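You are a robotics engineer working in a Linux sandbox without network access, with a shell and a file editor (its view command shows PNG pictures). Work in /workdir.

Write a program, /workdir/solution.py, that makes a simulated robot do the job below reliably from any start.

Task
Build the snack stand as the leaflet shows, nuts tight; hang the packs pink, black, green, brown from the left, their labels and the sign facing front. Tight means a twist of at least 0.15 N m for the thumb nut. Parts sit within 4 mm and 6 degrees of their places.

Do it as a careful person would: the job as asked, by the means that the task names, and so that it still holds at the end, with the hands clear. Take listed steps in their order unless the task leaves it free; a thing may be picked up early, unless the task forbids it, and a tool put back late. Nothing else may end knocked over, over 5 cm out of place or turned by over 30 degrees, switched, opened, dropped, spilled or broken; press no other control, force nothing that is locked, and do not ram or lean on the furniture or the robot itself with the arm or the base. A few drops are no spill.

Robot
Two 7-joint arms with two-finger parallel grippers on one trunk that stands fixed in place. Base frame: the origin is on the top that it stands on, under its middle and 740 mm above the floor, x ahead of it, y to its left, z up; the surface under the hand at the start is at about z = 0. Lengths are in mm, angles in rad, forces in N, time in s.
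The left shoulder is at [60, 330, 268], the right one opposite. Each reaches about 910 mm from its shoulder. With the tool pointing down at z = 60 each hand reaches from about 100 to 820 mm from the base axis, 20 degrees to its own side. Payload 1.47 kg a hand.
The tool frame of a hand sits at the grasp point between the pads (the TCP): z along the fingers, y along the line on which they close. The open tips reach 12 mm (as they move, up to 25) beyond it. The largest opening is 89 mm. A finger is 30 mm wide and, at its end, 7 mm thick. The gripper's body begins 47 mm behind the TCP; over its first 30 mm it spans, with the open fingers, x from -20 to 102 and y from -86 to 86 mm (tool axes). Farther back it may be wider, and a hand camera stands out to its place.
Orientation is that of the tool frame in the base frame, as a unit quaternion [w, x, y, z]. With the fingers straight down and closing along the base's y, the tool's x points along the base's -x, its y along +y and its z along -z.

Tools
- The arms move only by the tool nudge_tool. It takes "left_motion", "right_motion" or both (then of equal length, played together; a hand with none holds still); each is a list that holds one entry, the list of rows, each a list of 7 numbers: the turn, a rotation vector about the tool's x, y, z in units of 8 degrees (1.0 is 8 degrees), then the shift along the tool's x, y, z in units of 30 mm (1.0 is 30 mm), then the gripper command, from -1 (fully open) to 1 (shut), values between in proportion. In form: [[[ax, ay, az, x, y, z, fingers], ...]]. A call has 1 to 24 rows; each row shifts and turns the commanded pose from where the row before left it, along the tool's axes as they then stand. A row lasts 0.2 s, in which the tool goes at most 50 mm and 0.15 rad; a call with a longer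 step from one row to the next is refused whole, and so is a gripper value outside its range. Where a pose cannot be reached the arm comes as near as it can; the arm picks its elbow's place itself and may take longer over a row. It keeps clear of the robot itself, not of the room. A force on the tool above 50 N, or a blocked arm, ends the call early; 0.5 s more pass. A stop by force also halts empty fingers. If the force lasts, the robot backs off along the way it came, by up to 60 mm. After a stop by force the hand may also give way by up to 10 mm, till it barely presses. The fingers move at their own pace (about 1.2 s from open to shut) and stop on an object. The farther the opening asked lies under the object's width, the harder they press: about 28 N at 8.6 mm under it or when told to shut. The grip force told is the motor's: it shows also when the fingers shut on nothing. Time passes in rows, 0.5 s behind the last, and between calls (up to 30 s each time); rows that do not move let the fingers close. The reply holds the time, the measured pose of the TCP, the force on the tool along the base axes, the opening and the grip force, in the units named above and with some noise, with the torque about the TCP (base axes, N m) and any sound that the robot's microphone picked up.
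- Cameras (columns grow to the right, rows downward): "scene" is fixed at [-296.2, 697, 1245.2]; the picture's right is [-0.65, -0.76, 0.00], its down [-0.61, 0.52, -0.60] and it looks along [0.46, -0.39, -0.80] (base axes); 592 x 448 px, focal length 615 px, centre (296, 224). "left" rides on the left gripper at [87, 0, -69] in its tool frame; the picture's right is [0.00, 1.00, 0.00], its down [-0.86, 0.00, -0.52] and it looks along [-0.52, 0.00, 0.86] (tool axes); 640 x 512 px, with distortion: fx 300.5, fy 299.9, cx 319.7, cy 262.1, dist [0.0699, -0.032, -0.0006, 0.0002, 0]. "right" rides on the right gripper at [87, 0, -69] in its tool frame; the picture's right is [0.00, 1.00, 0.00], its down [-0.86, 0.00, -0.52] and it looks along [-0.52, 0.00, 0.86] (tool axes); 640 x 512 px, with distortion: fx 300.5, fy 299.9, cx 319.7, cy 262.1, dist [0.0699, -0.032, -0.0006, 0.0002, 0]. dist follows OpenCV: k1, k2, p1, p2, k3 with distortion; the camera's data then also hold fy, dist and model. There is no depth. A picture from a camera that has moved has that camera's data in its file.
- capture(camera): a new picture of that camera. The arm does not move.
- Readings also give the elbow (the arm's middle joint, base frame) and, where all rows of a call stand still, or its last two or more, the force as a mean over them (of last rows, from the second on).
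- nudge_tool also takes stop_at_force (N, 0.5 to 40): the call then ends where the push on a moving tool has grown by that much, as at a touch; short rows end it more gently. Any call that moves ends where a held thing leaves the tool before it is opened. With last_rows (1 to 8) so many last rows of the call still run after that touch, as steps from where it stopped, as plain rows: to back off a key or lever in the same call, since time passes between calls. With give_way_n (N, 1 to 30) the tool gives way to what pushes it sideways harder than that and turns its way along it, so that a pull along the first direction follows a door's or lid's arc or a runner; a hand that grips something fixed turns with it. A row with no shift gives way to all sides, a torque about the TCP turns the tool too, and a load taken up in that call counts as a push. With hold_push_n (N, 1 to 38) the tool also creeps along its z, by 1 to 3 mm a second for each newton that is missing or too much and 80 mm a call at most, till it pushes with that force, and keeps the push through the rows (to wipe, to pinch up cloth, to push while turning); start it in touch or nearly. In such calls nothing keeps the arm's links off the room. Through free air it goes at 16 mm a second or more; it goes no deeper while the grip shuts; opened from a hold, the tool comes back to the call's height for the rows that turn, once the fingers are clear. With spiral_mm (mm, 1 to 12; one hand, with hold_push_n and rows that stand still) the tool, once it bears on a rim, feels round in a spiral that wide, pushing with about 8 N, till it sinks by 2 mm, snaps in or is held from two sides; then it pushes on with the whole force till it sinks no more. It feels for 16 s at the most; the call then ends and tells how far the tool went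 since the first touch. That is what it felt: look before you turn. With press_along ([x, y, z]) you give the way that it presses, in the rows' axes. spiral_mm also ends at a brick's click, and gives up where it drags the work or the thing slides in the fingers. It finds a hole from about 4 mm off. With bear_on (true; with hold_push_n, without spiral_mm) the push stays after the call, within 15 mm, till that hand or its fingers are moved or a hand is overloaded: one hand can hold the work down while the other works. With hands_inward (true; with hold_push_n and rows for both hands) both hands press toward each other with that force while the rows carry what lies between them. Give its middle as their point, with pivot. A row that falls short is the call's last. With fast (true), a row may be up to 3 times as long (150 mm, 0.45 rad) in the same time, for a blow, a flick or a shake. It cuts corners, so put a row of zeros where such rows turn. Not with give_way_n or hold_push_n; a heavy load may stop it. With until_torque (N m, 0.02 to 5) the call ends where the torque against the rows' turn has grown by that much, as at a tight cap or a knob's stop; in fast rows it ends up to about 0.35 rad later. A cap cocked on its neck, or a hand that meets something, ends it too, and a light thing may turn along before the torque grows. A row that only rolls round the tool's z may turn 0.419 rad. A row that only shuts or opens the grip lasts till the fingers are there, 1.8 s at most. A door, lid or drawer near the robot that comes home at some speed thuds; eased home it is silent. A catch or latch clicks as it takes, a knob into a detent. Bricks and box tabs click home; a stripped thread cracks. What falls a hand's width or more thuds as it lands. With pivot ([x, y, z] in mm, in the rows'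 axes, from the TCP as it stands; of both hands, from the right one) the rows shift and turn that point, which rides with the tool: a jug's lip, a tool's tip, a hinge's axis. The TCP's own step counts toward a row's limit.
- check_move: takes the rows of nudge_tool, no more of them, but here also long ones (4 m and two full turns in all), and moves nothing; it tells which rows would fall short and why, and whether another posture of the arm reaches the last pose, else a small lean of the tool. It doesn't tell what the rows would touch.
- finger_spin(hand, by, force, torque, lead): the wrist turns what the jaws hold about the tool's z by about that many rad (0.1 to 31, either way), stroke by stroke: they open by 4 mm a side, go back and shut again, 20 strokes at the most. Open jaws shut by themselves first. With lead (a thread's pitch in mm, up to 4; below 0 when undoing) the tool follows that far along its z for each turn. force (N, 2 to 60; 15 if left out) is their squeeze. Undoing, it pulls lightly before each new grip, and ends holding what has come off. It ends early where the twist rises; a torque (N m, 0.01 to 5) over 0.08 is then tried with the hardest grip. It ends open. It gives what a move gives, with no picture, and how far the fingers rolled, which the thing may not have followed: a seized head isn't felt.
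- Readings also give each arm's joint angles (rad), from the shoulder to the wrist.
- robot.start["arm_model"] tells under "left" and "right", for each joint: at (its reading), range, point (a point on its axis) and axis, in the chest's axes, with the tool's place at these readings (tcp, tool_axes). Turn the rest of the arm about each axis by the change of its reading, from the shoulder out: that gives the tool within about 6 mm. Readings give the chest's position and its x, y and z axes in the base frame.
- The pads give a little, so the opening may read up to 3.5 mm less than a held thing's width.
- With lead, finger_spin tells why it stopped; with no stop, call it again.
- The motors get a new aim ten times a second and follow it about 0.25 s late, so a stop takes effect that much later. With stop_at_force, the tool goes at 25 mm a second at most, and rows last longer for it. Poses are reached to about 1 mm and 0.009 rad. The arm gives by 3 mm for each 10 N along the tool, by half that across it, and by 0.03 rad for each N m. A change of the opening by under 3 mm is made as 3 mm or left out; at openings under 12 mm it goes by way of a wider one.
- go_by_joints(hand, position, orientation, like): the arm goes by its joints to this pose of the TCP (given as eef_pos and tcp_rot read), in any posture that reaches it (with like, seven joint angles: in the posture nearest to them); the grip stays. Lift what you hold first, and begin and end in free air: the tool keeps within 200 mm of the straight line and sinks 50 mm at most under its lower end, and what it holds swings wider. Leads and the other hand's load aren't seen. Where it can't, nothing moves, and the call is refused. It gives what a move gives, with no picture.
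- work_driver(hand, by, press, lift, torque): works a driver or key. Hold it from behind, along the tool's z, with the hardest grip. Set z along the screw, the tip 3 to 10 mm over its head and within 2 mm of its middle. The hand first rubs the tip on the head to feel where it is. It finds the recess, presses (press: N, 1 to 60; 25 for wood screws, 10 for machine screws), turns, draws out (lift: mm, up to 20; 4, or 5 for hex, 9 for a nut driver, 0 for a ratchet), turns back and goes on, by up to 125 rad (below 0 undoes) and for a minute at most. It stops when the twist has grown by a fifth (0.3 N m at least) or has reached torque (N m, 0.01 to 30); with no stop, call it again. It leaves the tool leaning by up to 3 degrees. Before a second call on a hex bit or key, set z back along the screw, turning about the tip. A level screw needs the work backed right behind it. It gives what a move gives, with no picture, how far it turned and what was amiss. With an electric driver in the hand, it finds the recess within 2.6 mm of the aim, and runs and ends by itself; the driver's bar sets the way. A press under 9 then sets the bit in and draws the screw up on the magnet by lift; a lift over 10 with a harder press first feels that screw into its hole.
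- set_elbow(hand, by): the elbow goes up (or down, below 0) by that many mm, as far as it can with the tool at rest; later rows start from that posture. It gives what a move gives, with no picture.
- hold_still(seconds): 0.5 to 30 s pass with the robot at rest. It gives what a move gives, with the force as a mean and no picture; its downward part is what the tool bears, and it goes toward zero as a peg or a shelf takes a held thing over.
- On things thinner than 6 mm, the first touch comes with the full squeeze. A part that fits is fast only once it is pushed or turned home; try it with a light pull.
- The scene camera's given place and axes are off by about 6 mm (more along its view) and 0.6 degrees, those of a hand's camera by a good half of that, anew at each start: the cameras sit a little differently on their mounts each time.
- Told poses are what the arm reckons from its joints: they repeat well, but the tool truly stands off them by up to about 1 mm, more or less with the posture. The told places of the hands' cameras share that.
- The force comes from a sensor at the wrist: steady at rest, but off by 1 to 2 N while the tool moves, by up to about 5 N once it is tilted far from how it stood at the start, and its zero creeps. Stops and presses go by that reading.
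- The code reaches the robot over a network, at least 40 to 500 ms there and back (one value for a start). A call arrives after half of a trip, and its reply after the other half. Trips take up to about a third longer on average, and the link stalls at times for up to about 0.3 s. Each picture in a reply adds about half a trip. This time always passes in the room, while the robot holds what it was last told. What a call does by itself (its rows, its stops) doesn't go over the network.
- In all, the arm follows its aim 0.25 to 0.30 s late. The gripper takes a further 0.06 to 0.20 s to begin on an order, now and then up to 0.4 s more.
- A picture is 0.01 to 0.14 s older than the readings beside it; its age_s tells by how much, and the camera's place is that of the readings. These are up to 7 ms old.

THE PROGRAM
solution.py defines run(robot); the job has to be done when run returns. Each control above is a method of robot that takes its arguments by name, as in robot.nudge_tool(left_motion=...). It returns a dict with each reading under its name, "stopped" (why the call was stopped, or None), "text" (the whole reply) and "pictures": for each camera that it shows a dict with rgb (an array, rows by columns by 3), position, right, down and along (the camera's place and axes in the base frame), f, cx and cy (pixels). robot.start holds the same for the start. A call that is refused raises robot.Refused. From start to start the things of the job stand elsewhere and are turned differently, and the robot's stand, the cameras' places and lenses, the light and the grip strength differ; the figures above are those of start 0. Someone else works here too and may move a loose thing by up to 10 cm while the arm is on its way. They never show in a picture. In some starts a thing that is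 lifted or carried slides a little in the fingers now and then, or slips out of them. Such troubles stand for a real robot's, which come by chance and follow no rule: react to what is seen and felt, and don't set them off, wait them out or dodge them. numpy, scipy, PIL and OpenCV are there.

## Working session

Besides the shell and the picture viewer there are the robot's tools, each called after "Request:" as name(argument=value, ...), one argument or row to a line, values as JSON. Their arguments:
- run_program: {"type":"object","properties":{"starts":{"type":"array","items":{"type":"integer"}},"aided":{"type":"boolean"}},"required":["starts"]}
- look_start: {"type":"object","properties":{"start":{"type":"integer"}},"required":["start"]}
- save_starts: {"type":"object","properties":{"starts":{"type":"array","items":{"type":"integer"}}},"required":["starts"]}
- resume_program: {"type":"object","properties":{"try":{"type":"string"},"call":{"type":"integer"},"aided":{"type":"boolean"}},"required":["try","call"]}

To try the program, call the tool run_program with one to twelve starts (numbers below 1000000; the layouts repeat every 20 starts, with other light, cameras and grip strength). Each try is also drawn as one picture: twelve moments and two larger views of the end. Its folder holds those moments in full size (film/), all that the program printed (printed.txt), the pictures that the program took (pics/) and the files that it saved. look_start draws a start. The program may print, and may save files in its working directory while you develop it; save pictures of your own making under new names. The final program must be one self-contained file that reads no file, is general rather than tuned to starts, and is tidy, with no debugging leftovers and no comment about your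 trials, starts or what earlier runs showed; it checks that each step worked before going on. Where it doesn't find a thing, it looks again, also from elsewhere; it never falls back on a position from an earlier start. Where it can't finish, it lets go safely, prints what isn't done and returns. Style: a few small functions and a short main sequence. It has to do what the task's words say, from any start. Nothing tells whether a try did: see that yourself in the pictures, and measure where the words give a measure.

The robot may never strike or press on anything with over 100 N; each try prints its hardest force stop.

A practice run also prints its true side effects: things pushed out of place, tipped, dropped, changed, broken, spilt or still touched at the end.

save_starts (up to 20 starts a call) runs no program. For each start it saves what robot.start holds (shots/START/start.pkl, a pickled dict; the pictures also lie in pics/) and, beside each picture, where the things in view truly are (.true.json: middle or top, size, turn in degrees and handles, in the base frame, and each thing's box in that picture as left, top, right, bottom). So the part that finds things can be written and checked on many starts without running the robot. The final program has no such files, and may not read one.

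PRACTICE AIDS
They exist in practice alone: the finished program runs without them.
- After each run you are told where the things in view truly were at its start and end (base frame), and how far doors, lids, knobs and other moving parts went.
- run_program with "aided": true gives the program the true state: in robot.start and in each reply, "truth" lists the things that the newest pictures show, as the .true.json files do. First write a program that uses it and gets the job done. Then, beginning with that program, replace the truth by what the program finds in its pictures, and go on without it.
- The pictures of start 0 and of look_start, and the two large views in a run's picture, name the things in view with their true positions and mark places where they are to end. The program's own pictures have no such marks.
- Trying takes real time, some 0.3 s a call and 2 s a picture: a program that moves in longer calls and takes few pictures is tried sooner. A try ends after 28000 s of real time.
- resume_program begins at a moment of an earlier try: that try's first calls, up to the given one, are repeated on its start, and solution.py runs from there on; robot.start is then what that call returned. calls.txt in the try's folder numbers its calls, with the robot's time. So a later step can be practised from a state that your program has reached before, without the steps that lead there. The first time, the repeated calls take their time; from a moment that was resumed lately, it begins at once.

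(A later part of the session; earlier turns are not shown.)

```bash
cd /workdir; cat src/k_main.py src/zdev.py solution.py exp.py; cat devlib.py; cat dry.py dryall lg; ls; ls tmp | head -100
```

```text
# ---------------------------------------------------------------- the main sequence

def draw_back(arm):
    """Frees a hand that has no proper hold. What is still caught in its fingers is first lowered till it bears."""
    if arm.asked == 0:
        if arm.width > 1.5:
            arm.move(shift(z=min(0, 30 - arm.aim[2, 3])) @ arm.aim, 4, stop_at_force=3)
        arm.narrowest = -np.inf
        arm.grip(max(14, arm.width + SPARE))
    if arm.aim[2, 3] < 400:
        arm.move(shift(z=60) @ arm.aim, 5, stop_at_force=10)


def put_back(part):
    """Takes a held part back to where it came from."""
    above = shift(z=60) @ part.origin
    if len(part.grips) > 1:
        carry(part, shift(z=max(0, (part.pose - above)[2, 3])) @ above)
    else:
        bring(part, [above], inv(above) @ part.origin)
    for arm in part.grips:
        regard(arm, part)
    carry(part, above)
    with contextlib.suppress(Failed):
        enter(part, dither(part.origin, 1, 0, 7), 7)
    lower(part, part.origin, 3)
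    let_go(part, max(14, max(arm.width for arm in part.grips) + SPARE))


def recover(job, part, keep):
    """After a mishap: backs the hands off and, unless the part stays in hand, looks where things are now."""
    for arm in job.arms:
        if arm not in part.grips:
            draw_back(arm)
    if part.grips:
        carry(part, shift(z=45) @ part.pose, 4, stop_at_force=12)
    if part.grips and not keep:
        put_back(part)
    if not part.grips:
        park(*job.arms)
        survey(job)


def persist(job, step, part, *arguments):
    """Does a step, and tries it again after a mishap."""
    for attempt in range(6):
        try:
            if attempt:
                recover(job, part, keep=attempt % 3 > 0)
            return step(job, part, *arguments)
        except job.troubles as trouble:
            print(f"{part.name}: {trouble}")
    raise Failed(f"the {part.name} could not be fitted")


def steps(job):
    yield from ((set_post, post, socket) for post, socket in zip(job.posts, SOCKETS))
    yield set_rail, job.rail
    yield from ((set_nut, nut, hole) for nut, hole in zip(job.nuts, HOLES))
    yield from ((tighten, nut, hole) for nut, hole in zip(job.nuts, HOLES))
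    yield from ((set_hook, hook, notch) for hook, notch in zip(job.hooks, NOTCHES))
    yield from ((set_pack, *trio) for trio in zip(job.packs, job.hooks, NOTCHES))
    yield set_sign, job.sign


def withdraw(job):
    """Sets down what a hand still holds, and takes the hands away."""
    for part in (part for part in job.parts if part.grips):
        with contextlib.suppress(*job.troubles):
            put_back(part)
    for arm in job.arms:
        with contextlib.suppress(*job.troubles):
            draw_back(arm)
            park(arm)


def run(robot):
    job = Job(robot)
    to_do = list(steps(job))
    try:
        survey(job)
        while to_do:
            persist(job, *to_do[0])
            del to_do[0]
    except job.troubles as trouble:
        print(f"Stopped: {trouble}. Not done:", ", ".join(f"{step.__name__} ({part.name})" for step, part, *_ in to_do))
    withdraw(job)
# development wrappers: logging + picture dumps + checkpoints
import pickle,builtins,time,os,traceback
np.set_printoptions(precision=3,suppress=True,linewidth=200)
_log=open('log.txt','w')
def log(*a,**k): builtins.print(*a,**k,file=_log,flush=True)
def print(*a): log('PRINT',*a); builtins.print(*a)
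def show(T): return f"{T[:3,3].round(1)} y{yaw_of(T):.1f} z{T[:3,2].round(3)[:2]}"
def note(*a): log('    *',*[show(x) if np.shape(x)==(4,4) else round(float(x),2) if isinstance(x,(float,np.floating)) else x for x in a])
_N=[0]; CAP=[2100]
_call=Arm.call
def call(self,control,**kw):
    if self.reading['t']>CAP[0]: raise RuntimeError('dev time cap')
    _N[0]+=1
    try: s=_call(self,control,**kw)
    except self.robot.Refused as e:
        _N[0]-=1; log('   REFUSED',control,np.round(kw.get('position',[]),0),np.round(kw.get('like',[]),2),str(e)[:300]); raise
    o={k:v for k,v in kw.items() if k not in('left_motion','right_motion','position','orientation','like','hand')}
    r=self.reading; _TRUTH.append((_N[0],r.get('truth')))
    extra=[l for l in r['text'].split('\n') if not l.startswith(('t:','left_','right_','chest','left joints','right joints','stopped'))]
    for a in [self]+[self.other]*(self.other.side+'_motion' in kw):
        T=a.pose; n=len(kw.get(a.side+'_motion',[[]])[0])
        log(f"  #{_N[0]} {a.side[0]} {control[:5]}{n or ''} t{r['t']} p{T[:3,3].round(1)} y{yaw_of(T@DOWN):.1f} z{T[:3,2].round(3)[:2]} w{a.width}/{r[a.side+'_gripper_force']:.0f} F{a.force} M{a.torque}",(str(a.joints.round(1))+('' if np.abs(a.joints-kw['like']).max()<0.15 else ' UNLIKE '+str(np.round(kw['like'],1)))) if control[:2]=='go' else '',o or '',(s or '')[:170],' | '.join(extra)[:300])
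    return s
Arm.call=call
_TRUTH=[]
_cap=Arm.capture
class _Spy:
    def __init__(s,robot): s.robot=robot
    def capture(s,**k): s.r=s.robot.capture(**k); return s.r
def capture(self,name=None):
    _N[0]+=1
    robot=self.robot; self.robot=spy=_Spy(robot); p=_cap(self); self.robot=robot
    r=dict(spy.r); data=dict(r['pictures'][self.side]); r['pictures']={self.side:data}; p.truth=r.get('truth')
    r['side']=self.side; r['reading']={k:v for k,v in self.reading.items() if k not in('pictures','text','truth','arm_model')}; r['mount']=self.mount; r['aim']=self.aim
    r['things']=[(t.name,t.pose,{a.side:g for a,g in t.grips.items()}) for t in self.room]; r['other']=(self.other.pose,self.other.width)
    name=name or '%03d%s'%(_N[0],self.side[0]); p.name=name
    cv2.imwrite(name+'.png',data['rgb'][...,::-1]); data['rgb']=None
    pickle.dump(r,open(name+'.pkl','wb')); log(f'  #{_N[0]} picture',name)
    return p
Arm.capture=capture
def checkpoint(job,name):
    log(f'== {name} after call {_N[0]} t{job.left.reading["t"]} cpu{time.process_time():.0f}')
    pickle.dump(dict(n=_N[0],things=[(t.rest,{a.side:g for a,g in t.grips.items()}) for t in job.room],arms={a.side:(a.aim,a.asked,a.mount) for a in(job.left,job.right)},model=job.left.reading['arm_model'],fitted=[getattr(t,'fitted',None) for t in job.room],extra=[{k:getattr(t,k) for k in('origin','goal','misses') if hasattr(t,k)} for t in job.room],narrow=[a.narrowest for a in job.arms],reading={k:v for k,v in job.left.reading.items() if k not in('pictures','truth')},
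        pictures=[getattr(p,'name',None) for p in getattr(job,'pictures',[])],dir=getattr(job,'picdir',os.getcwd())),open(f'state_{name}.pkl','wb'))
def restore(robot,run,name):
    s=pickle.load(open(f'/workdir/runs/{run}/state_{name}.pkl','rb'))
    class R: start={**s['reading'],**robot.start}; Refused=robot.Refused
    job=Job(R); _N[0]=s['n']
    for a in(job.left,job.right): a.robot=robot; a.aim,a.asked,a.mount=s['arms'][a.side]
    for t,(rest,g) in zip(job.room,s['things']): t.rest=rest; t.grips={getattr(job,k):v for k,v in g.items()}
    for t,f in zip(job.room,s.get('fitted',())): t.fitted=f
    for t,e in zip(job.room,s.get('extra',())): t.__dict__.update(e)
    for a,n in zip(job.arms,s.get('narrow',())): a.narrowest=n
    if 'extra' not in s and name not in('survey','posts'):
        for t in job.posts+[job.rail]: t.fitted=True
    job.surveys=1
    return job

def drive(robot,run=None,name=None,first=0,last=99):
    """runs steps first..last, from a checkpoint if given"""
    if run: job=restore(robot,run,name)
    else: job=Job(robot); survey(job); checkpoint(job,'s0')
    for k,(step,*args) in enumerate(steps(job)):
        if first<=k<=last:
            log(f'-- step {k} {step.__name__}'); persist(job,step,*args); checkpoint(job,f's{k+1}')
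    withdraw(job); checkpoint(job,'end')
    return job

_persist=persist
def persist(job,step,part,*a):
    """dev: give up after 3 failures of one step"""
    n=[0]
    def counted(*b):
        n[0]+=1
        if n[0]>3: raise RuntimeError('dev: 3 failures')
        return step(*b)
    return _persist(job,counted,part,*a)
import glob
for f in sorted(glob.glob('/workdir/src/[a-y]_*.py'))+['/workdir/src/zdev.py','/workdir/exp.py']: exec(compile(open(f).read(),f,'exec'))
_run=run
def run(robot):
    try: _run(robot)
    except Exception as e:
        log(traceback.format_exc()); builtins.print('CRASH',repr(e)[:200])
def run(robot):
    drive(robot)
import pickle,glob,sys,json,os,time
for f in sorted(glob.glob('/workdir/src/[a-y]_*.py')): exec(compile(open(f).read(),f,'exec'))
np.set_printoptions(precision=2,suppress=True,linewidth=170)
def load(f,mount=None):
    r=pickle.load(open(f,'rb')); s=r['side']; d=r['pictures'][s]
    if d['rgb'] is None: d['rgb']=cv2.imread(f[:-4]+'.png')[...,::-1]
    p=Picture(d,r['reading'][s+'_eef_pos'],r['reading'][s+'_grip_width'],r.get('mount',MOUNT) if mount is None else mount); p.r=r; p.name=f; return p
def truth(st):
    th={}
    for c in ['scene','left','right']:
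        for t in json.load(open(f'/workdir/shots/{st%20}/pics/000_{c}.true.json'))['things']: th[(t['name'],tuple(t['centre']))]=t
    return list(th.values())
SET=sorted(glob.glob('/workdir/runs/012_start*'))
def rtruth(run,name): return sorted([t for t in json.load(open(run+'/truth.json')) if name in t['name']],key=lambda t:t['centre'][1])
def surveypics(run,s):
    m=load(run+('/posts_0.pkl' if s=='l' else '/endr_0.pkl')).r['mount']
    return [load(f'{run}/{s}{k}.pkl',m) for k in range(3)]
def crop(p,at,half,sc,dots=(),img=None):
    c=p.pixels(np.array(at,float)); h=np.broadcast_to(half,2); M=np.array([[-sc,0,sc*(c[0]+h[0])],[0,-sc,sc*(c[1]+h[1])]])
    im=cv2.warpAffine(p.rgb if img is None else img,M,(int(2*h[0]*sc),int(2*h[1]*sc)),flags=cv2.INTER_CUBIC)
    for pts,col in dots:
        if len(pts):
            for u,v in p.pixels(pts)@M[:,:2].T+M[:,2]: cv2.circle(im,(int(u*4),int(v*4)),4,col,-1,cv2.LINE_AA,2)
    return im
def sheet(ims,cols,out='/workdir/tmp/a.png'):
    h=max(i.shape[0] for i in ims); w=max(i.shape[1] for i in ims); W=np.zeros((h*((len(ims)+cols-1)//cols),w*cols,3),np.uint8)
    for k,i in enumerate(ims): W[k//cols*h:k//cols*h+i.shape[0],k%cols*w:k%cols*w+i.shape[1]]=i if i.ndim==3 else i[...,None]
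    cv2.imwrite(out,W[...,::-1])
def over(p,thing,pose,at,half,sc,spacing=2.5):
    shape=thing if isinstance(thing,Thing) else Thing("x",thing)
    return crop(p,apply(pose,at),half,sc,[(apply(pose,pts),(0,255,255) if k%2==0 else (0,255,0)) for k,(paint,pts,n) in enumerate(visible_outline(shape,pose,p,spacing))])
def tpose(t,z=0): return flat((*t['centre'][:2],z),t['yaw']+90)
def show(T): return f"{T[:3,3].round(1)} yaw {yaw_of(T):.1f} z{T[:3,2].round(3)[:2]}"
def note(*a): pass
class _R: start=pickle.load(open('/workdir/shots/0/start.pkl','rb')); Refused=KeyError
def loadj(run,n,job=None):
    """picture number n of a run with the job's state at that time"""
    f=glob.glob(f'/workdir/runs/{run}/{n:03d}?.pkl')[0]; p=load(f); r=p.r; job=job or Job(_R)
    for t,(name,pose,g) in zip(job.room,r['things']): t.rest=pose; t.grips={}; t.g=g
    p.screens+=[(t,t.rest,t.solids) for t in job.room if t.rest is not None and t.shape[0][0]]+[(None,r['other'][0],finger_solids(r['other'][1]))]
    p.here=frame(r['aim'][:3,:3],p.tool[:3,3]); p.job=job
    return p
def verbose():
    global note
    def note(*a): print('    *',*[show(x) if np.shape(x)==(4,4) else round(float(x),2) if isinstance(x,(float,np.floating)) else x for x in a])
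def layout(st,rng=None):
    """a Job whose things stand as in the saved start, with posts and rail already built"""
    class R: start=pickle.load(open(f'/workdir/shots/{st}/start.pkl','rb')); Refused=KeyError
    job=Job(R); T=truth(st); g=lambda n:[t for t in T if n in t['name']]
    job.base.rest=tpose(g('stand base')[0]); 
    ps=g('post'); job.board.rest=flat(np.mean([p['centre'] for p in ps],0)*(1,1,0),wrap(2*(ps[0]['yaw']+90))/2)
    job.sign.rest=tpose(g('stand sign')[0],5); job.clutter.rest=shift(z=58)
    job.leaflet.rest=flat((job.board.rest[0,3]+60,job.board.rest[1,3]+20,6))@turn(Y,30)
    for p,S in zip(job.posts,SOCKETS): p.rest=job.base.rest@S@shift(z=-30)
    job.rail.rest=job.base.rest@shift(22.5,0,178)
    for p,n in zip(job.packs,('pink','spiral','green','chocolate')):
        if g(n): p.rest=tpose(g(n)[0],136.5); p.rest=flat(p.rest[:3,3],wrap(2*yaw_of(p.rest))/2)
    job.side_wall.rest=shift(y=min(-520,np.mean([p.rest[1,3] for p in job.packs if p.rest is not None])-200))
    for p,t in zip(job.nuts,g('nut')): p.rest=flat(t['centre'])@shift(z=-6)
    for p,t in zip(job.hooks,g('hook')):
        z=t['centre'][2]; lie=np.eye(4) if t['tilt']<45 else turn(Y,90) if z>25 else turn(X,90*(1 if rng is None else rng.choice([-1,1])))
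        for _ in range(20):
            yaw=t['yaw']+90 if rng is None or z in(26,27) else rng.uniform(0,360)
            p.rest=flat(t['centre'],yaw)@lie@shift(22,0,-15.3)
            if clearance([job.board]+job.hooks,placed(p.rest,p.balls())+(0,0,3,0),[p]).min()>-1: break
    for a in (job.left,job.right):
        side=np.sign(a.chain.points[0][1]); P=pointing((160,330*side,600),-120*side); q=a.chain.postures(P); q=q[np.abs(q[:,2]).argmin()]
        a.reading[a.side+'_joint angles']=q
    return job
def state(run,name):
    """the Job as it stood at a checkpoint of a run (offline)"""
    s=pickle.load(open(glob.glob(f'/workdir/runs/{run}*')[-1]+f'/state_{name}.pkl','rb'))
    class R: start=s['reading']; Refused=KeyError
    job=Job(R)
    for a in(job.left,job.right): a.aim,a.asked,a.mount=s['arms'][a.side]
    for t,(rest,g) in zip(job.room,s['things']): t.rest=rest; t.grips={getattr(job,k):v for k,v in g.items()}
    for t,f in zip(job.room,s.get('fitted',())): t.fitted=f
    return job
# kinematic dry run with stubbed vision: ./py dry.py steps starts...   (steps like 0,1,2 or all)
import sys,devlib as D
from devlib import *
class Refused(Exception): pass
class Fake:
    Refused=Refused
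    def __init__(s,job): s.job=job; s.r=job.left.reading; s.r['stopped']=None; s.worst=(99,''); s.n=0; s.slack=9
    def put(s,a,q):
        T=a.chain.forward(np.array(q)[None])[0][0]; x,y,z,w=Rotation.from_matrix(T[:3,:3]).as_quat(); h=a.side
        s.r.update({h+'_eef_pos':T[:3,3].tolist(),h+'_tcp_rot':[w,x,y,z],h+'_joint angles':list(q)}); return {}
    def go_by_joints(s,hand,position,orientation,like): s.n+=1; return s.put(getattr(s.job,hand),like)
    def nudge_tool(s,**k):
        arms=[a for a in s.job.arms if a.side+'_motion' in k]; T={a:a.aim for a in arms}
        for i in range(len(k[arms[0].side+'_motion'][0])):
            for a in arms:
                r=k[a.side+'_motion'][0][i]; assert norm(r[3:6])*30<50 and norm(r[:3])*8<(24 if abs(r[2])>0.99*norm(r[:3]) else 8.6),r
                T[a]=T[a]@twist(np.r_[np.array(r[3:6])*30,np.array(r[:3])*8]); q,ok=a.chain.solve(T[a],a.joints[None]); s.put(a,q[0])
                s.slack=min(s.slack,a.chain.slack(q[0]) if ok[0] else -9)
                s.r[a.side+'_grip_width']=max((1-r[6])/2*89,s.W)
        for a in arms:
            b=a.chain.balls(a.joints[None],hand_balls(a.width))[0]; o=a.other.chain.balls(a.other.joints[None],hand_balls(a.other.width))[0]
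            g=(cdist(b[:,:3],o[:,:3])-b[:,3:]-o[:,3]).min(); s.worst=min(s.worst,(round(g),'other arm'))
            for t in s.job.room:
                if t.rest is not None and not t.grips and t is not s.part and t.name!='clutter': s.worst=min(s.worst,(round(clearance([t],b).min()),t.name))
        return {}
Arm.capture=lambda s:None
Part.check=lambda *a,**k:None
Part.spot=lambda *a,**k:True
def round_up(job,pictures,near=None,reach=0):
    for kind in (job.nuts,job.hooks):
        loose=[p for p in kind if not p.fitted]; R=[p.rest for p in loose if p.rest is not None]
        R.sort(key=lambda r:sum(norm(apply(r,kind[0].core)-l)<15 for l in job.letdowns))
        for p,r in zip(loose,R+[None]*4): p.rest=r; p.score=0 if r is None else 0.8 if near is not None and norm(p.middle-near)<75 else 0.5
D.round_up=round_up
_choose=D.choose
def choose(*a):
    r=_choose(*a); F.how+='' if r[1] else f's{r[2]}'; return r
D.choose=choose
D.fit=lambda thing,prior,*a,**k:(prior,1)
D.regard=lambda arm,part,pictures=None:[None]
_take=D.take
def take(part,grasps,width,*a): F.W=width; F.g=[part.pose@g for g in grasps.values()][0]; _take(part,grasps,width,*a)
D.take=take
_lower=D.lower
def lower(part,goal,force):
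    if 'pack' in part.name: return 7
    _lower(part,goal,0); return 0
D.lower=lower
_look=D.look
def look(*a,**k):
    r=_look(*a,**k); F.views.append(len(r)); return r
D.look=look
def tighten(job,nut,hole): pass
D.tighten=tighten
LAST=[]
_travel=Arm.travel
def travel(s,pose,then=(),**k): LAST[:]=[s,pose,then]; return _travel(s,pose,then,**k)
Arm.travel=travel
def near(a,q):
    b=a.chain.balls(q[None],a.balls())[0]
    return [(t.name,round(clearance([t],b).min())) for t in a.room if t.rest is not None and not t.grips and clearance([t],b).min()<20]
def why(a,pose,then):
    q=a.chain.postures(pose); c=a.choices(pose,then)
    return f"\n    from {a.pose[:3,3].round()} {a.joints} gap {a.gaps(a.joints[None]).round()} {near(a,a.joints)} raised {len(a.raised(a.joints))}\n    to {pose[:3,3].round()} z{pose[:3,2]} postures {len(q)} plain {len(a.choices(pose))} choices {len(c)} "+(f"{c[0]} {near(a,c[0])} raised {len(a.raised(c[0]))}" if len(c) else f"{a.gaps(q).round() if len(q) else ''}")
want=range(16) if sys.argv[1]=='all' else eval('['+sys.argv[1]+']')
for st in map(int,sys.argv[2:]):
    job=layout(st,np.random.default_rng(1)); F=Fake(job); F.W=0; t0=time.time(); out=[]
    t=[t for t in truth(st) if 'notched' in t['name']][0]; job.rail.rest=tpose(t,14)@shift(-6)
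    for p,S in zip(job.posts,POST_STANDS): p.rest=job.board.rest@S
    for p in job.nuts+job.hooks:
        if p.rest is not None: settle(job,p)
    for a in job.arms: a.robot=F; F.put(a,a.joints); a.aim=a.pose
    for k,(step,part,*args) in enumerate(D.steps(job)):
        F.part=part; F.worst=(99,''); F.slack=9; F.views=[]; F.how=''
        if k in want and part.rest is not None:
            try:
              try: step(job,part,*args)
              except Failed as e:
                if 'no room' not in str(e): raise
                F.how+='NOROOM'; round_up(job,None); step(job,part,*args)
              out.append(f"{k}:{F.how}L{np.degrees(np.arcsin(-F.g[1,2])):.0f} {F.worst[0]}{F.worst[1][:4]}"+(f" slack{F.slack:.2f}" if F.slack<0.1 else '')+(f" v{F.views}" if F.views and min(F.views)<(1 if k>10 else 2) else ''))
            except Failed as e: out.append(f"{k}:FAILED {e} {why(*LAST)}"); break
        elif step.__name__!='tighten':
            part.fitted=True
            part.rest={'set_post':lambda:job.base.rest@args[0]@shift(z=-30),'set_rail':lambda:job.base.rest@shift(22.5,0,178),'set_nut':lambda:job.rail.rest@args[0]@shift(z=8),'set_hook':lambda:job.rail.rest@args[0],'set_pack':lambda:args[0].rest@shift(-25,0,2.7),'set_sign':lambda:job.rail.rest@SLOT}[step.__name__]()
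    print(st,*out,f'{time.time()-t0:.0f}s',flush=True)
    if os.environ.get('WHY') and 'FAILED' in out[-1]:
        a,pose,then=LAST; goal=a.choices(pose,then)[0]; S,E=a.raised(a.joints),a.raised(goal)
        def tell(p,q):
            way=np.linspace(p,q,30); g=a.gaps(way); k=g.argmin(); return f"{a.is_clear(p,q,15,True)} min {g.min():.0f} at {k} {a.chain.forward(way[k][None])[0][0][:3,3].round()} {near(a,way[k])}"
        for q in S[1:]: print('  up',tell(S[0],q))
        for q in E[1:]: print('  down',tell(q,goal))
        for p in S[::2]:
            for q in E[::2]: print('  across',tell(p,q))
#!/bin/bash
cd /workdir; ./py dry.py $1 0 1 2 3 4 5 6 7 8 9 > tmp/dry_0.txt 2>&1 & ./py dry.py $1 10 11 12 13 14 15 16 17 18 19 > tmp/dry_1.txt 2>&1; wait; cat tmp/dry_0.txt tmp/dry_1.txt
#!/bin/bash
# lg run [from-pattern] [lines] : compact log view
f=$(ls -d /workdir/runs/$1* | tail -1)/log.txt
if [ -n "$2" ]; then sed -n "/$2/,\$p" $f; else cat $f; fi | head -${3:-400} | sed -E 's/\[ +/[/g; s/ +\]/]/g; s/ +/ /g; s/ M\[-?0\.[0-9]* -?0\.[0-9]* -?0\.[0-9]*\] \[/ [/; s/the force on the tool changed by as much.*/F/; s/\{.stop_at_force.: ([0-9.]+)\}/saf\1/' | cut -c1-${W:-190}
ba.py
devlib.py
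dims.py
dry.py
dryall
exp.py
expbase.py
fingerfit.py
lg
pics
py
runs
shots
solution.py
src
start0
tmp
tri.py
v.py
D.pkl
a.png
b.png
c.png
d0.txt
d1.txt
d9.py
diag1.py
diag2.py
diag3.py
diag4.py
dry_0.txt
dry_1.txt
dry_10.txt
dry_15.txt
dry_5.txt
dry_small.txt
e1.py
e2.py
ed.py
hookposes.pkl
l.py
m0.png
m1.png
mounts.pkl
o0
o1
o2
poses.py
prof
railbench.py
railbench2.py
rw.py
s.py
sg1.py
src_w4
src_w6a
src_w7a
src_w8a
t.py
t1.py
t2.py
t3.py
t4.py
t5.py
t6.py
t7.py
t8.py
```

```bash
cd /workdir; ls runs 2>/dev/null | tail -40; ls -d tr*/* | tail -30
```

```text
019_start112
020_start112
021_start112
022_start112
023_start112
024_start112
025_start112
026_start112
027_start112
028_start112
029_start120
029_start124
029_start125
029_start129
029_start130
029_start133
030_start14
031_start129
032_start141
032_start142
032_start143
032_start146
032_start147
032_start148
032_start149
032_start151
032_start152
032_start154
033_start160
033_start161
033_start162
033_start166
033_start167
033_start168
033_start169
033_start170
033_start171
033_start173
033_start174
033_start177ls: cannot access 'tr*/*': No such file or directory
```

```bash
cd /workdir; W=220 ./lg 033_start170 "-- step 3" 90
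```

```text
-- step 3 set_nut
 #101 r go_by t259.1 p[159.3 -330.4 600.] y119.8 z[0.002 0.003] w20.0/0 F[0. -0.3 0.] [0.4 -0.7 -0.1 1.3 -0.1 2.5 1.3] 
 #102 l go_by t262.5 p[169.7 406.7 203.5] y-89.8 z[0.002 -0.406] w20.0/0 F[-0.4 -0.3 -1.] [-0.9 -1. -0.1 2.8 0.2 1.6 0.6] 
 #103 picture 103l
 #104 l go_by t267.0 p[169.8 248.9 204.2] y89.8 z[-0.001 0.403] w20.0/0 F[0.6 -1.3 0.5] [1.1 -1. -0.1 2.8 -0.3 1.7 -0.5] 
 #105 picture 105l
 #106 l go_by t270.4 p[248.8 328. 204.] y-179.8 z[-0.409 -0.003] w20.0/0 F[-0.6 -0.5 0.3] [0. -0.6 -0. 2.6 0. 1.5 0.] 
 #107 picture 107l
 * round up thumb nut [169. 328. 10.] [169.4 328. 4.1] y0.0 z[-0.002 -0.003] 0.93
 * round up thumb nut [186. 285. 10.] [186.2 285.5 4.2] y18.4 z[0.007 -0.011] 0.93
 * round up hook [349. 289. 26.] [349.4 289.3 10.8] y1.8 z[-0.045 -0.011] 0.5
 * round up hook [271. 352. 26.] [270.7 352.4 11.1] y3.7 z[0.037 -0.037] 0.5
 * round up hook [272. 288. 26.] [271.5 288. 11.1] y2.6 z[0.049 -0.022] 0.5
 * round up hook [348. 354. 34.] [347.9 353.5 49.4] y93.1 z[-0.028 0.005] 0.5
 #108 l nudge1 t275.7 p[248.8 328. 203.9] y180.0 z[-0.407 -0.002] w36.1/0 F[-0.5 -0.5 0.3] M[0.05 -0.09 -0.03] 
 * plan seat 0 25.6 [173.1 329.3 33.8] y20.1 z[-0.38 -0.137] [257.5 195.2 221.2] y-104.2 z[0.098 0.392]
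 #109 l nudge1 t279.0 p[248.8 328. 204.] y180.0 z[-0.407 -0.002] w36.1/0 F[-0.6 -0.5 0.3] M[0.06 -0.1 -0.03] 
 REFUSED go_by_joints [173. 329. 98.] [0.87 -1.53 -1.18 2.97 -0.81 1.8 1.11] it found no way there; nothing moved
 #110 l go_by t281.6 p[198.1 381.7 185.6] y-161.0 z[-0.32 -0.046] w36.1/0 F[0.2 -0.2 -0.3] [0.4 -1. -0.6 2.8 -0.4 1.7 0.5] 
 REFUSED go_by_joints [173. 329. 98.] [0.87 -1.53 -1.18 2.97 -0.81 1.8 1.11] it found no way there; nothing moved
 #111 l go_by t283.6 p[185.3 371.9 143.9] y-158.1 z[-0.335 -0.1] w36.1/0 F[0. 0.4 0.] [0.6 -1.2 -0.8 2.9 -0.6 1.7 0.8] 
 REFUSED go_by_joints [173. 329. 98.] [0.87 -1.53 -1.18 2.97 -0.81 1.8 1.11] it found no way there; nothing moved
 #112 l go_by t285.5 p[180.2 355.5 120.4] y-158.1 z[-0.356 -0.124] w36.1/0 F[0.3 0.2 0.1] [0.8 -1.4 -1. 2.9 -0.7 1.8 1.] 
 REFUSED go_by_joints [173. 329. 98.] [0.87 -1.53 -1.18 2.97 -0.81 1.8 1.11] it found no way there; nothing moved
 REFUSED go_by_joints [173. 329. 98.] [0.91 -1.62 -1.21 2.96 -0.85 1.87 1.17] it found no way there; nothing moved
 REFUSED go_by_joints [173. 329. 98.] [0.93 -1.67 -1.23 2.95 -0.86 1.9 1.19] it found no way there; nothing moved
PRINT thumb nut: the left hand can't reach the thumb nut
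 #113 l nudge12 t290.7 p[179.5 355.4 181.1] y-158.1 z[-0.354 -0.122] w36.1/0 F[-0.1 0. 0.1] M[-0.01 -0.02 0.] saf10 
 #114 l go_by t293.7 p[159.7 329.6 600.5] y-119.9 z[0.002 0.001] w36.1/0 F[0. -0.7 0.] [-0. -0.6 0. 1.3 0. 2.5 1.] 
 #115 l nudge1 t295.8 p[159.8 329.9 600.] y-119.9 z[-0.002 -0.001] w88.8/0 F[0. -0.6 0.] M[0.09 -0.01 0.] 
 #116 l go_by t300.6 p[365.8 215.1 379.6] y45.4 z[-0.196 -0.198] w88.8/0 F[0. 0.2 -0.4] [0.3 -0.4 -0.1 2. 0.2 1.7 -2.1] 
 #117 picture 117l
 #118 l go_by t304.7 p[272.1 307.2 379.7] y155.0 z[0.254 -0.117] w88.8/0 F[-0.1 -1.1 -0.7] [0. -1.1 -0. 2.5 0.1 1.5 -0.4] 
 #119 picture 119l
 #120 l go_by t309.9 p[356.8 231.5 379.4] y-64.9 z[-0.118 0.251] w88.8/0 F[0.1 -1. 0.] [0.4 -0.4 0.1 1.9 -0.2 1.8 2.4] 
 #121 picture 121l
 #122 l go_by t313.4 p[159.5 330.5 600.7] y-119.9 z[0.004 -0.002] w88.8/0 F[0.8 0.1 -0.1] [0.2 -0.6 -0. 1.3 -0. 2.5 1.2] 
 #123 r nudge1 t315.8 p[159.8 -329.8 599.7] y119.9 z[0.001 0.002] w88.3/0 F[-0.2 -0.1 0.] M[0.04 -0.04 0.01] 
 #124 r go_by t317.5 p[108.7 -333. 572.1] y120.4 z[0.003 0.001] w88.3/0 F[-0.1 -0.1 0.] [0.4 -0.8 -0. 1.5 -0.1 2.5 1.4] 
 #125 r go_by t321.2 p[299. -196.2 520.2] y-100.0 z[-0.107 -0.099] w88.3/0 F[-0.5 -0.2 -0.1] [0.5 -0.3 -0. 1.5 -0. 2.1 -0.9] 
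 #126 r go_by t323.7 p[336.3 -132.4 415.8] y-34.8 z[-0.179 -0.109] w88.3/0 F[-0.2 -0.2 0.1] [0.4 -0.2 0.2 1.7 0. 1.9 -2.] 
 #127 r go_by t325.2 p[354.9 -82.6 425.6] y-17.1 z[-0.204 -0.109] w88.3/0 F[-0.3 -0.2 -0.2] [0.5 -0.1 0.2 1.5 0.1 1.9 -2.2] 
 #128 r go_by t327.2 p[387.9 -33.1 379.1] y24.9 z[-0.253 -0.119] w88.3/0 F[-0.6 -0.2 0.] [0.5 0.2 0.2 1.4 0. 1.9 -2.8] 
 #129 picture 129r
 #130 r go_by t330.1 p[357.2 -338.6 379.1] y-65.1 z[-0.115 0.254] w88.3/0 F[-0.1 -0.2 -0.3] [-0.1 -0.5 -0.1 2. 0.2 1.7 -2.2] 
 #131 picture 131r
 #132 r go_by t334.6 p[291.6 -246.9 378.9] y-155.0 z[0.252 0.115] w88.3/0 F[0.3 -0.4 0.1] [0.3 -1. -0. 2.4 0. 1.4 -0.1] 
 #133 picture 133r
 #134 r go_by t338.0 p[160.1 -330.1 599.9] y119.9 z[-0.002 0.001] w88.3/0 F[0.1 0.1 -0.1] [-0. -0.6 0. 1.3 0. 2.4 1.] 
 * base spot 2 [221.9 10.8 0.] y-4.2 z[-0. -0.] 0.87
 * parts board spot 2 [414.8 322.7 -0.] y1.2 z[0. 0.] 0.8
 * sign spot 1 [424.5 0.3 5.] y-0.1 z[-0.028 0.] 0.77
 * leaflet spot 8 [461.2 292.1 8.] y-0.6 z[0.511 0.] 0.9
 * round up thumb nut [169. 329. 10.] [169.2 328.5 4.1] y-9.5 z[-0.018 0.008] 0.92
 * round up thumb nut [186. 286. 10.] [186.1 285.7 4.4] y-90.0 z[-0.015 0.014] 0.9
 * round up hook [349. 290. 26.] [349.6 290.2 11.] y2.7 z[-0.045 -0.032] 0.83
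 * round up hook [272. 288. 27.] [270.8 288.7 11.3] y2.7 z[0.08 -0.031] 0.82
 * round up hook [348. 356. 26.] [348.7 356.3 11.] y93.0 z[-0.069 -0.042] 0.79
 * round up hook [271. 352. 27.] [269.5 352.8 11.3] y3.5 z[0.082 -0.027] 0.77
 #135 r go_by t370.4 p[341.7 -357.2 316.3] y-179.9 z[-0.405 0.002] w88.3/0 F[-0.6 -0.4 -0.2] [-0.1 -0.3 0. 2.1 -0. 1.8 -0.1] 
 #136 picture 136r
 #137 r go_by t375.2 p[205.9 -393.8 316.4] y29.7 z[0.352 0.199] w88.3/0 F[0.1 -0.3 -0.1] [-0.3 -1.4 -0.3 2.7 0. 1.6 2.2] 
 #138 picture 138r
 * pink pack spot 7 [307.5 -366.5 136.1] y-11.3 z[-0.021 0.002] 0.86
 * black pack spot 14 [185.5 -342.6 135.4] y-11.3 z[-0.021 0.007] 0.86
 * green pack spot 7 [368.5 -378.3 136.7] y-11.0 z[-0.014 0.007] 0.87
 * brown pack spot 21 [246.2 -354.7 135.9] y-11.3 z[0.024 -0.004] 0.89
 #139 r go_by t379.1 p[196.4 -399.8 304.2] y32.0 z[0.344 0.194] w88.3/0 F[0. -0.1 -0.1] [-0.3 -1.5 -0.4 2.7 -0.1 1.6 2.2] 
 #140 r go_by t380.6 p[239.5 -357.4 386.3] y40.6 z[0.305 0.174] w88.3/0 F[0.1 -0.4 -0.3] [-0.2 -1.2 -0.1 2.5 0.1 1.6 2.2] 
 #141 r go_by t382.7 p[165.5 -396.1 479.4] y76.8 z[0.142 0.097] w88.3/0 F[0. -0.1 -0.2] [-0.2 -1. -0.2 2. -0. 2.1 1.5] 
 #142 r go_by t384.3 p[167.9 -356.6 520.9] y85.3 z[0.111 0.074] w88.3/0 F[-0.3 -0.2 -0.3] [-0.2 -0.9 -0.1 1.8 0. 2.2 1.5] 
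 #143 r go_by t386.1 p[159.8 -329.9 599.5] y120.1 z[0.001 -0.003] w88.3/0 F[-0.3 0. -0.2] [-0. -0.6 0. 1.3 0. 2.4 1.] 
 #144 l go_by t389.1 p[169. 407.5 204.1] y-90.3 z[0.002 -0.407] w88.8/0 F[-0.4 -0.1 -1.6] [-0.9 -1. -0.1 2.8 0.2 1.6 0.6] 
 #145 picture 145l
 #146 l go_by t393.6 p[169.5 249.4 204.3] y89.9 z[-0.001 0.406] w88.8/0 F[0.3 -1.4 0.] [1.1 -1. -0.1 2.8 -0.3 1.7 -0.4] 
 #147 picture 147l
 #148 l go_by t397.1 p[248.2 328.3 204.3] y-179.8 z[-0.403 -0.001] w88.8/0 F[-0.1 -0.2 0.2] [0. -0.6 0. 2.6 0. 1.5 0.] 
 #149 picture 149l
 * round up thumb nut [169. 328. 10.] [169.5 327.9 4.] y29.0 z[-0.004 0.002] 0.93
 * round up thumb nut [186. 285. 10.] [186.4 285.3 4.2] y-0.0 z[-0.006 -0.008] 0.93
 * round up hook [348. 356. 26.] [348.7 356.3 11.] y93.0 z[-0.069 -0.042] 0.5
 * round up hook [349. 290. 26.] [349.6 290.2 11.] y2.7 z[-0.045 -0.032] 0.5
 * round up hook [271. 352. 27.] [269.5 352.8 11.3] y3.5 z[0.082 -0.027] 0.5
 * round up hook [272. 288. 27.] [270.8 288.7 11.3] y2.7 z[0.08 -0.031] 0.5
 #150 l nudge1 t402.7 p[248.2 328.3 204.2] y180.0 z[-0.401 -0.] w35.6/0 F[0. -0.3 0.2] M[0.03 -0.02 -0.03] 
 * plan seat 0 25.6 [172.8 325.9 33.8] y-30.9 z[-0.345 0.207] [257.5 195.2 221.2] y-104.2 z[0.098 0.392]
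 #151 l nudge1 t405.8 p[248.2 328.3 204.2] y180.0 z[-0.401 -0.] w35.6/0 F[-0.1 -0.3 0.2] M[0.02 -0.03 -0.02] 
 REFUSED go_by_joints [173. 326. 98.] [1.23 -1.39 -1.06 2.98 -0.83 1.83 0.56] it found no way there; nothing moved
 #152 l go_by t408.3 p[199.8 361.8 182.2] y171.9 z[-0.359 0.112] w35.6/0 F[0.1 -0.3 0.3] [0.6 -1. -0.5 2.8 -0.4 1.7 0.2] 
 REFUSED go_by_joints [173. 326. 98.] [1.23 -1.39 -1.06 2.98 -0.83 1.83 0.56] it found no way there; nothing moved
```

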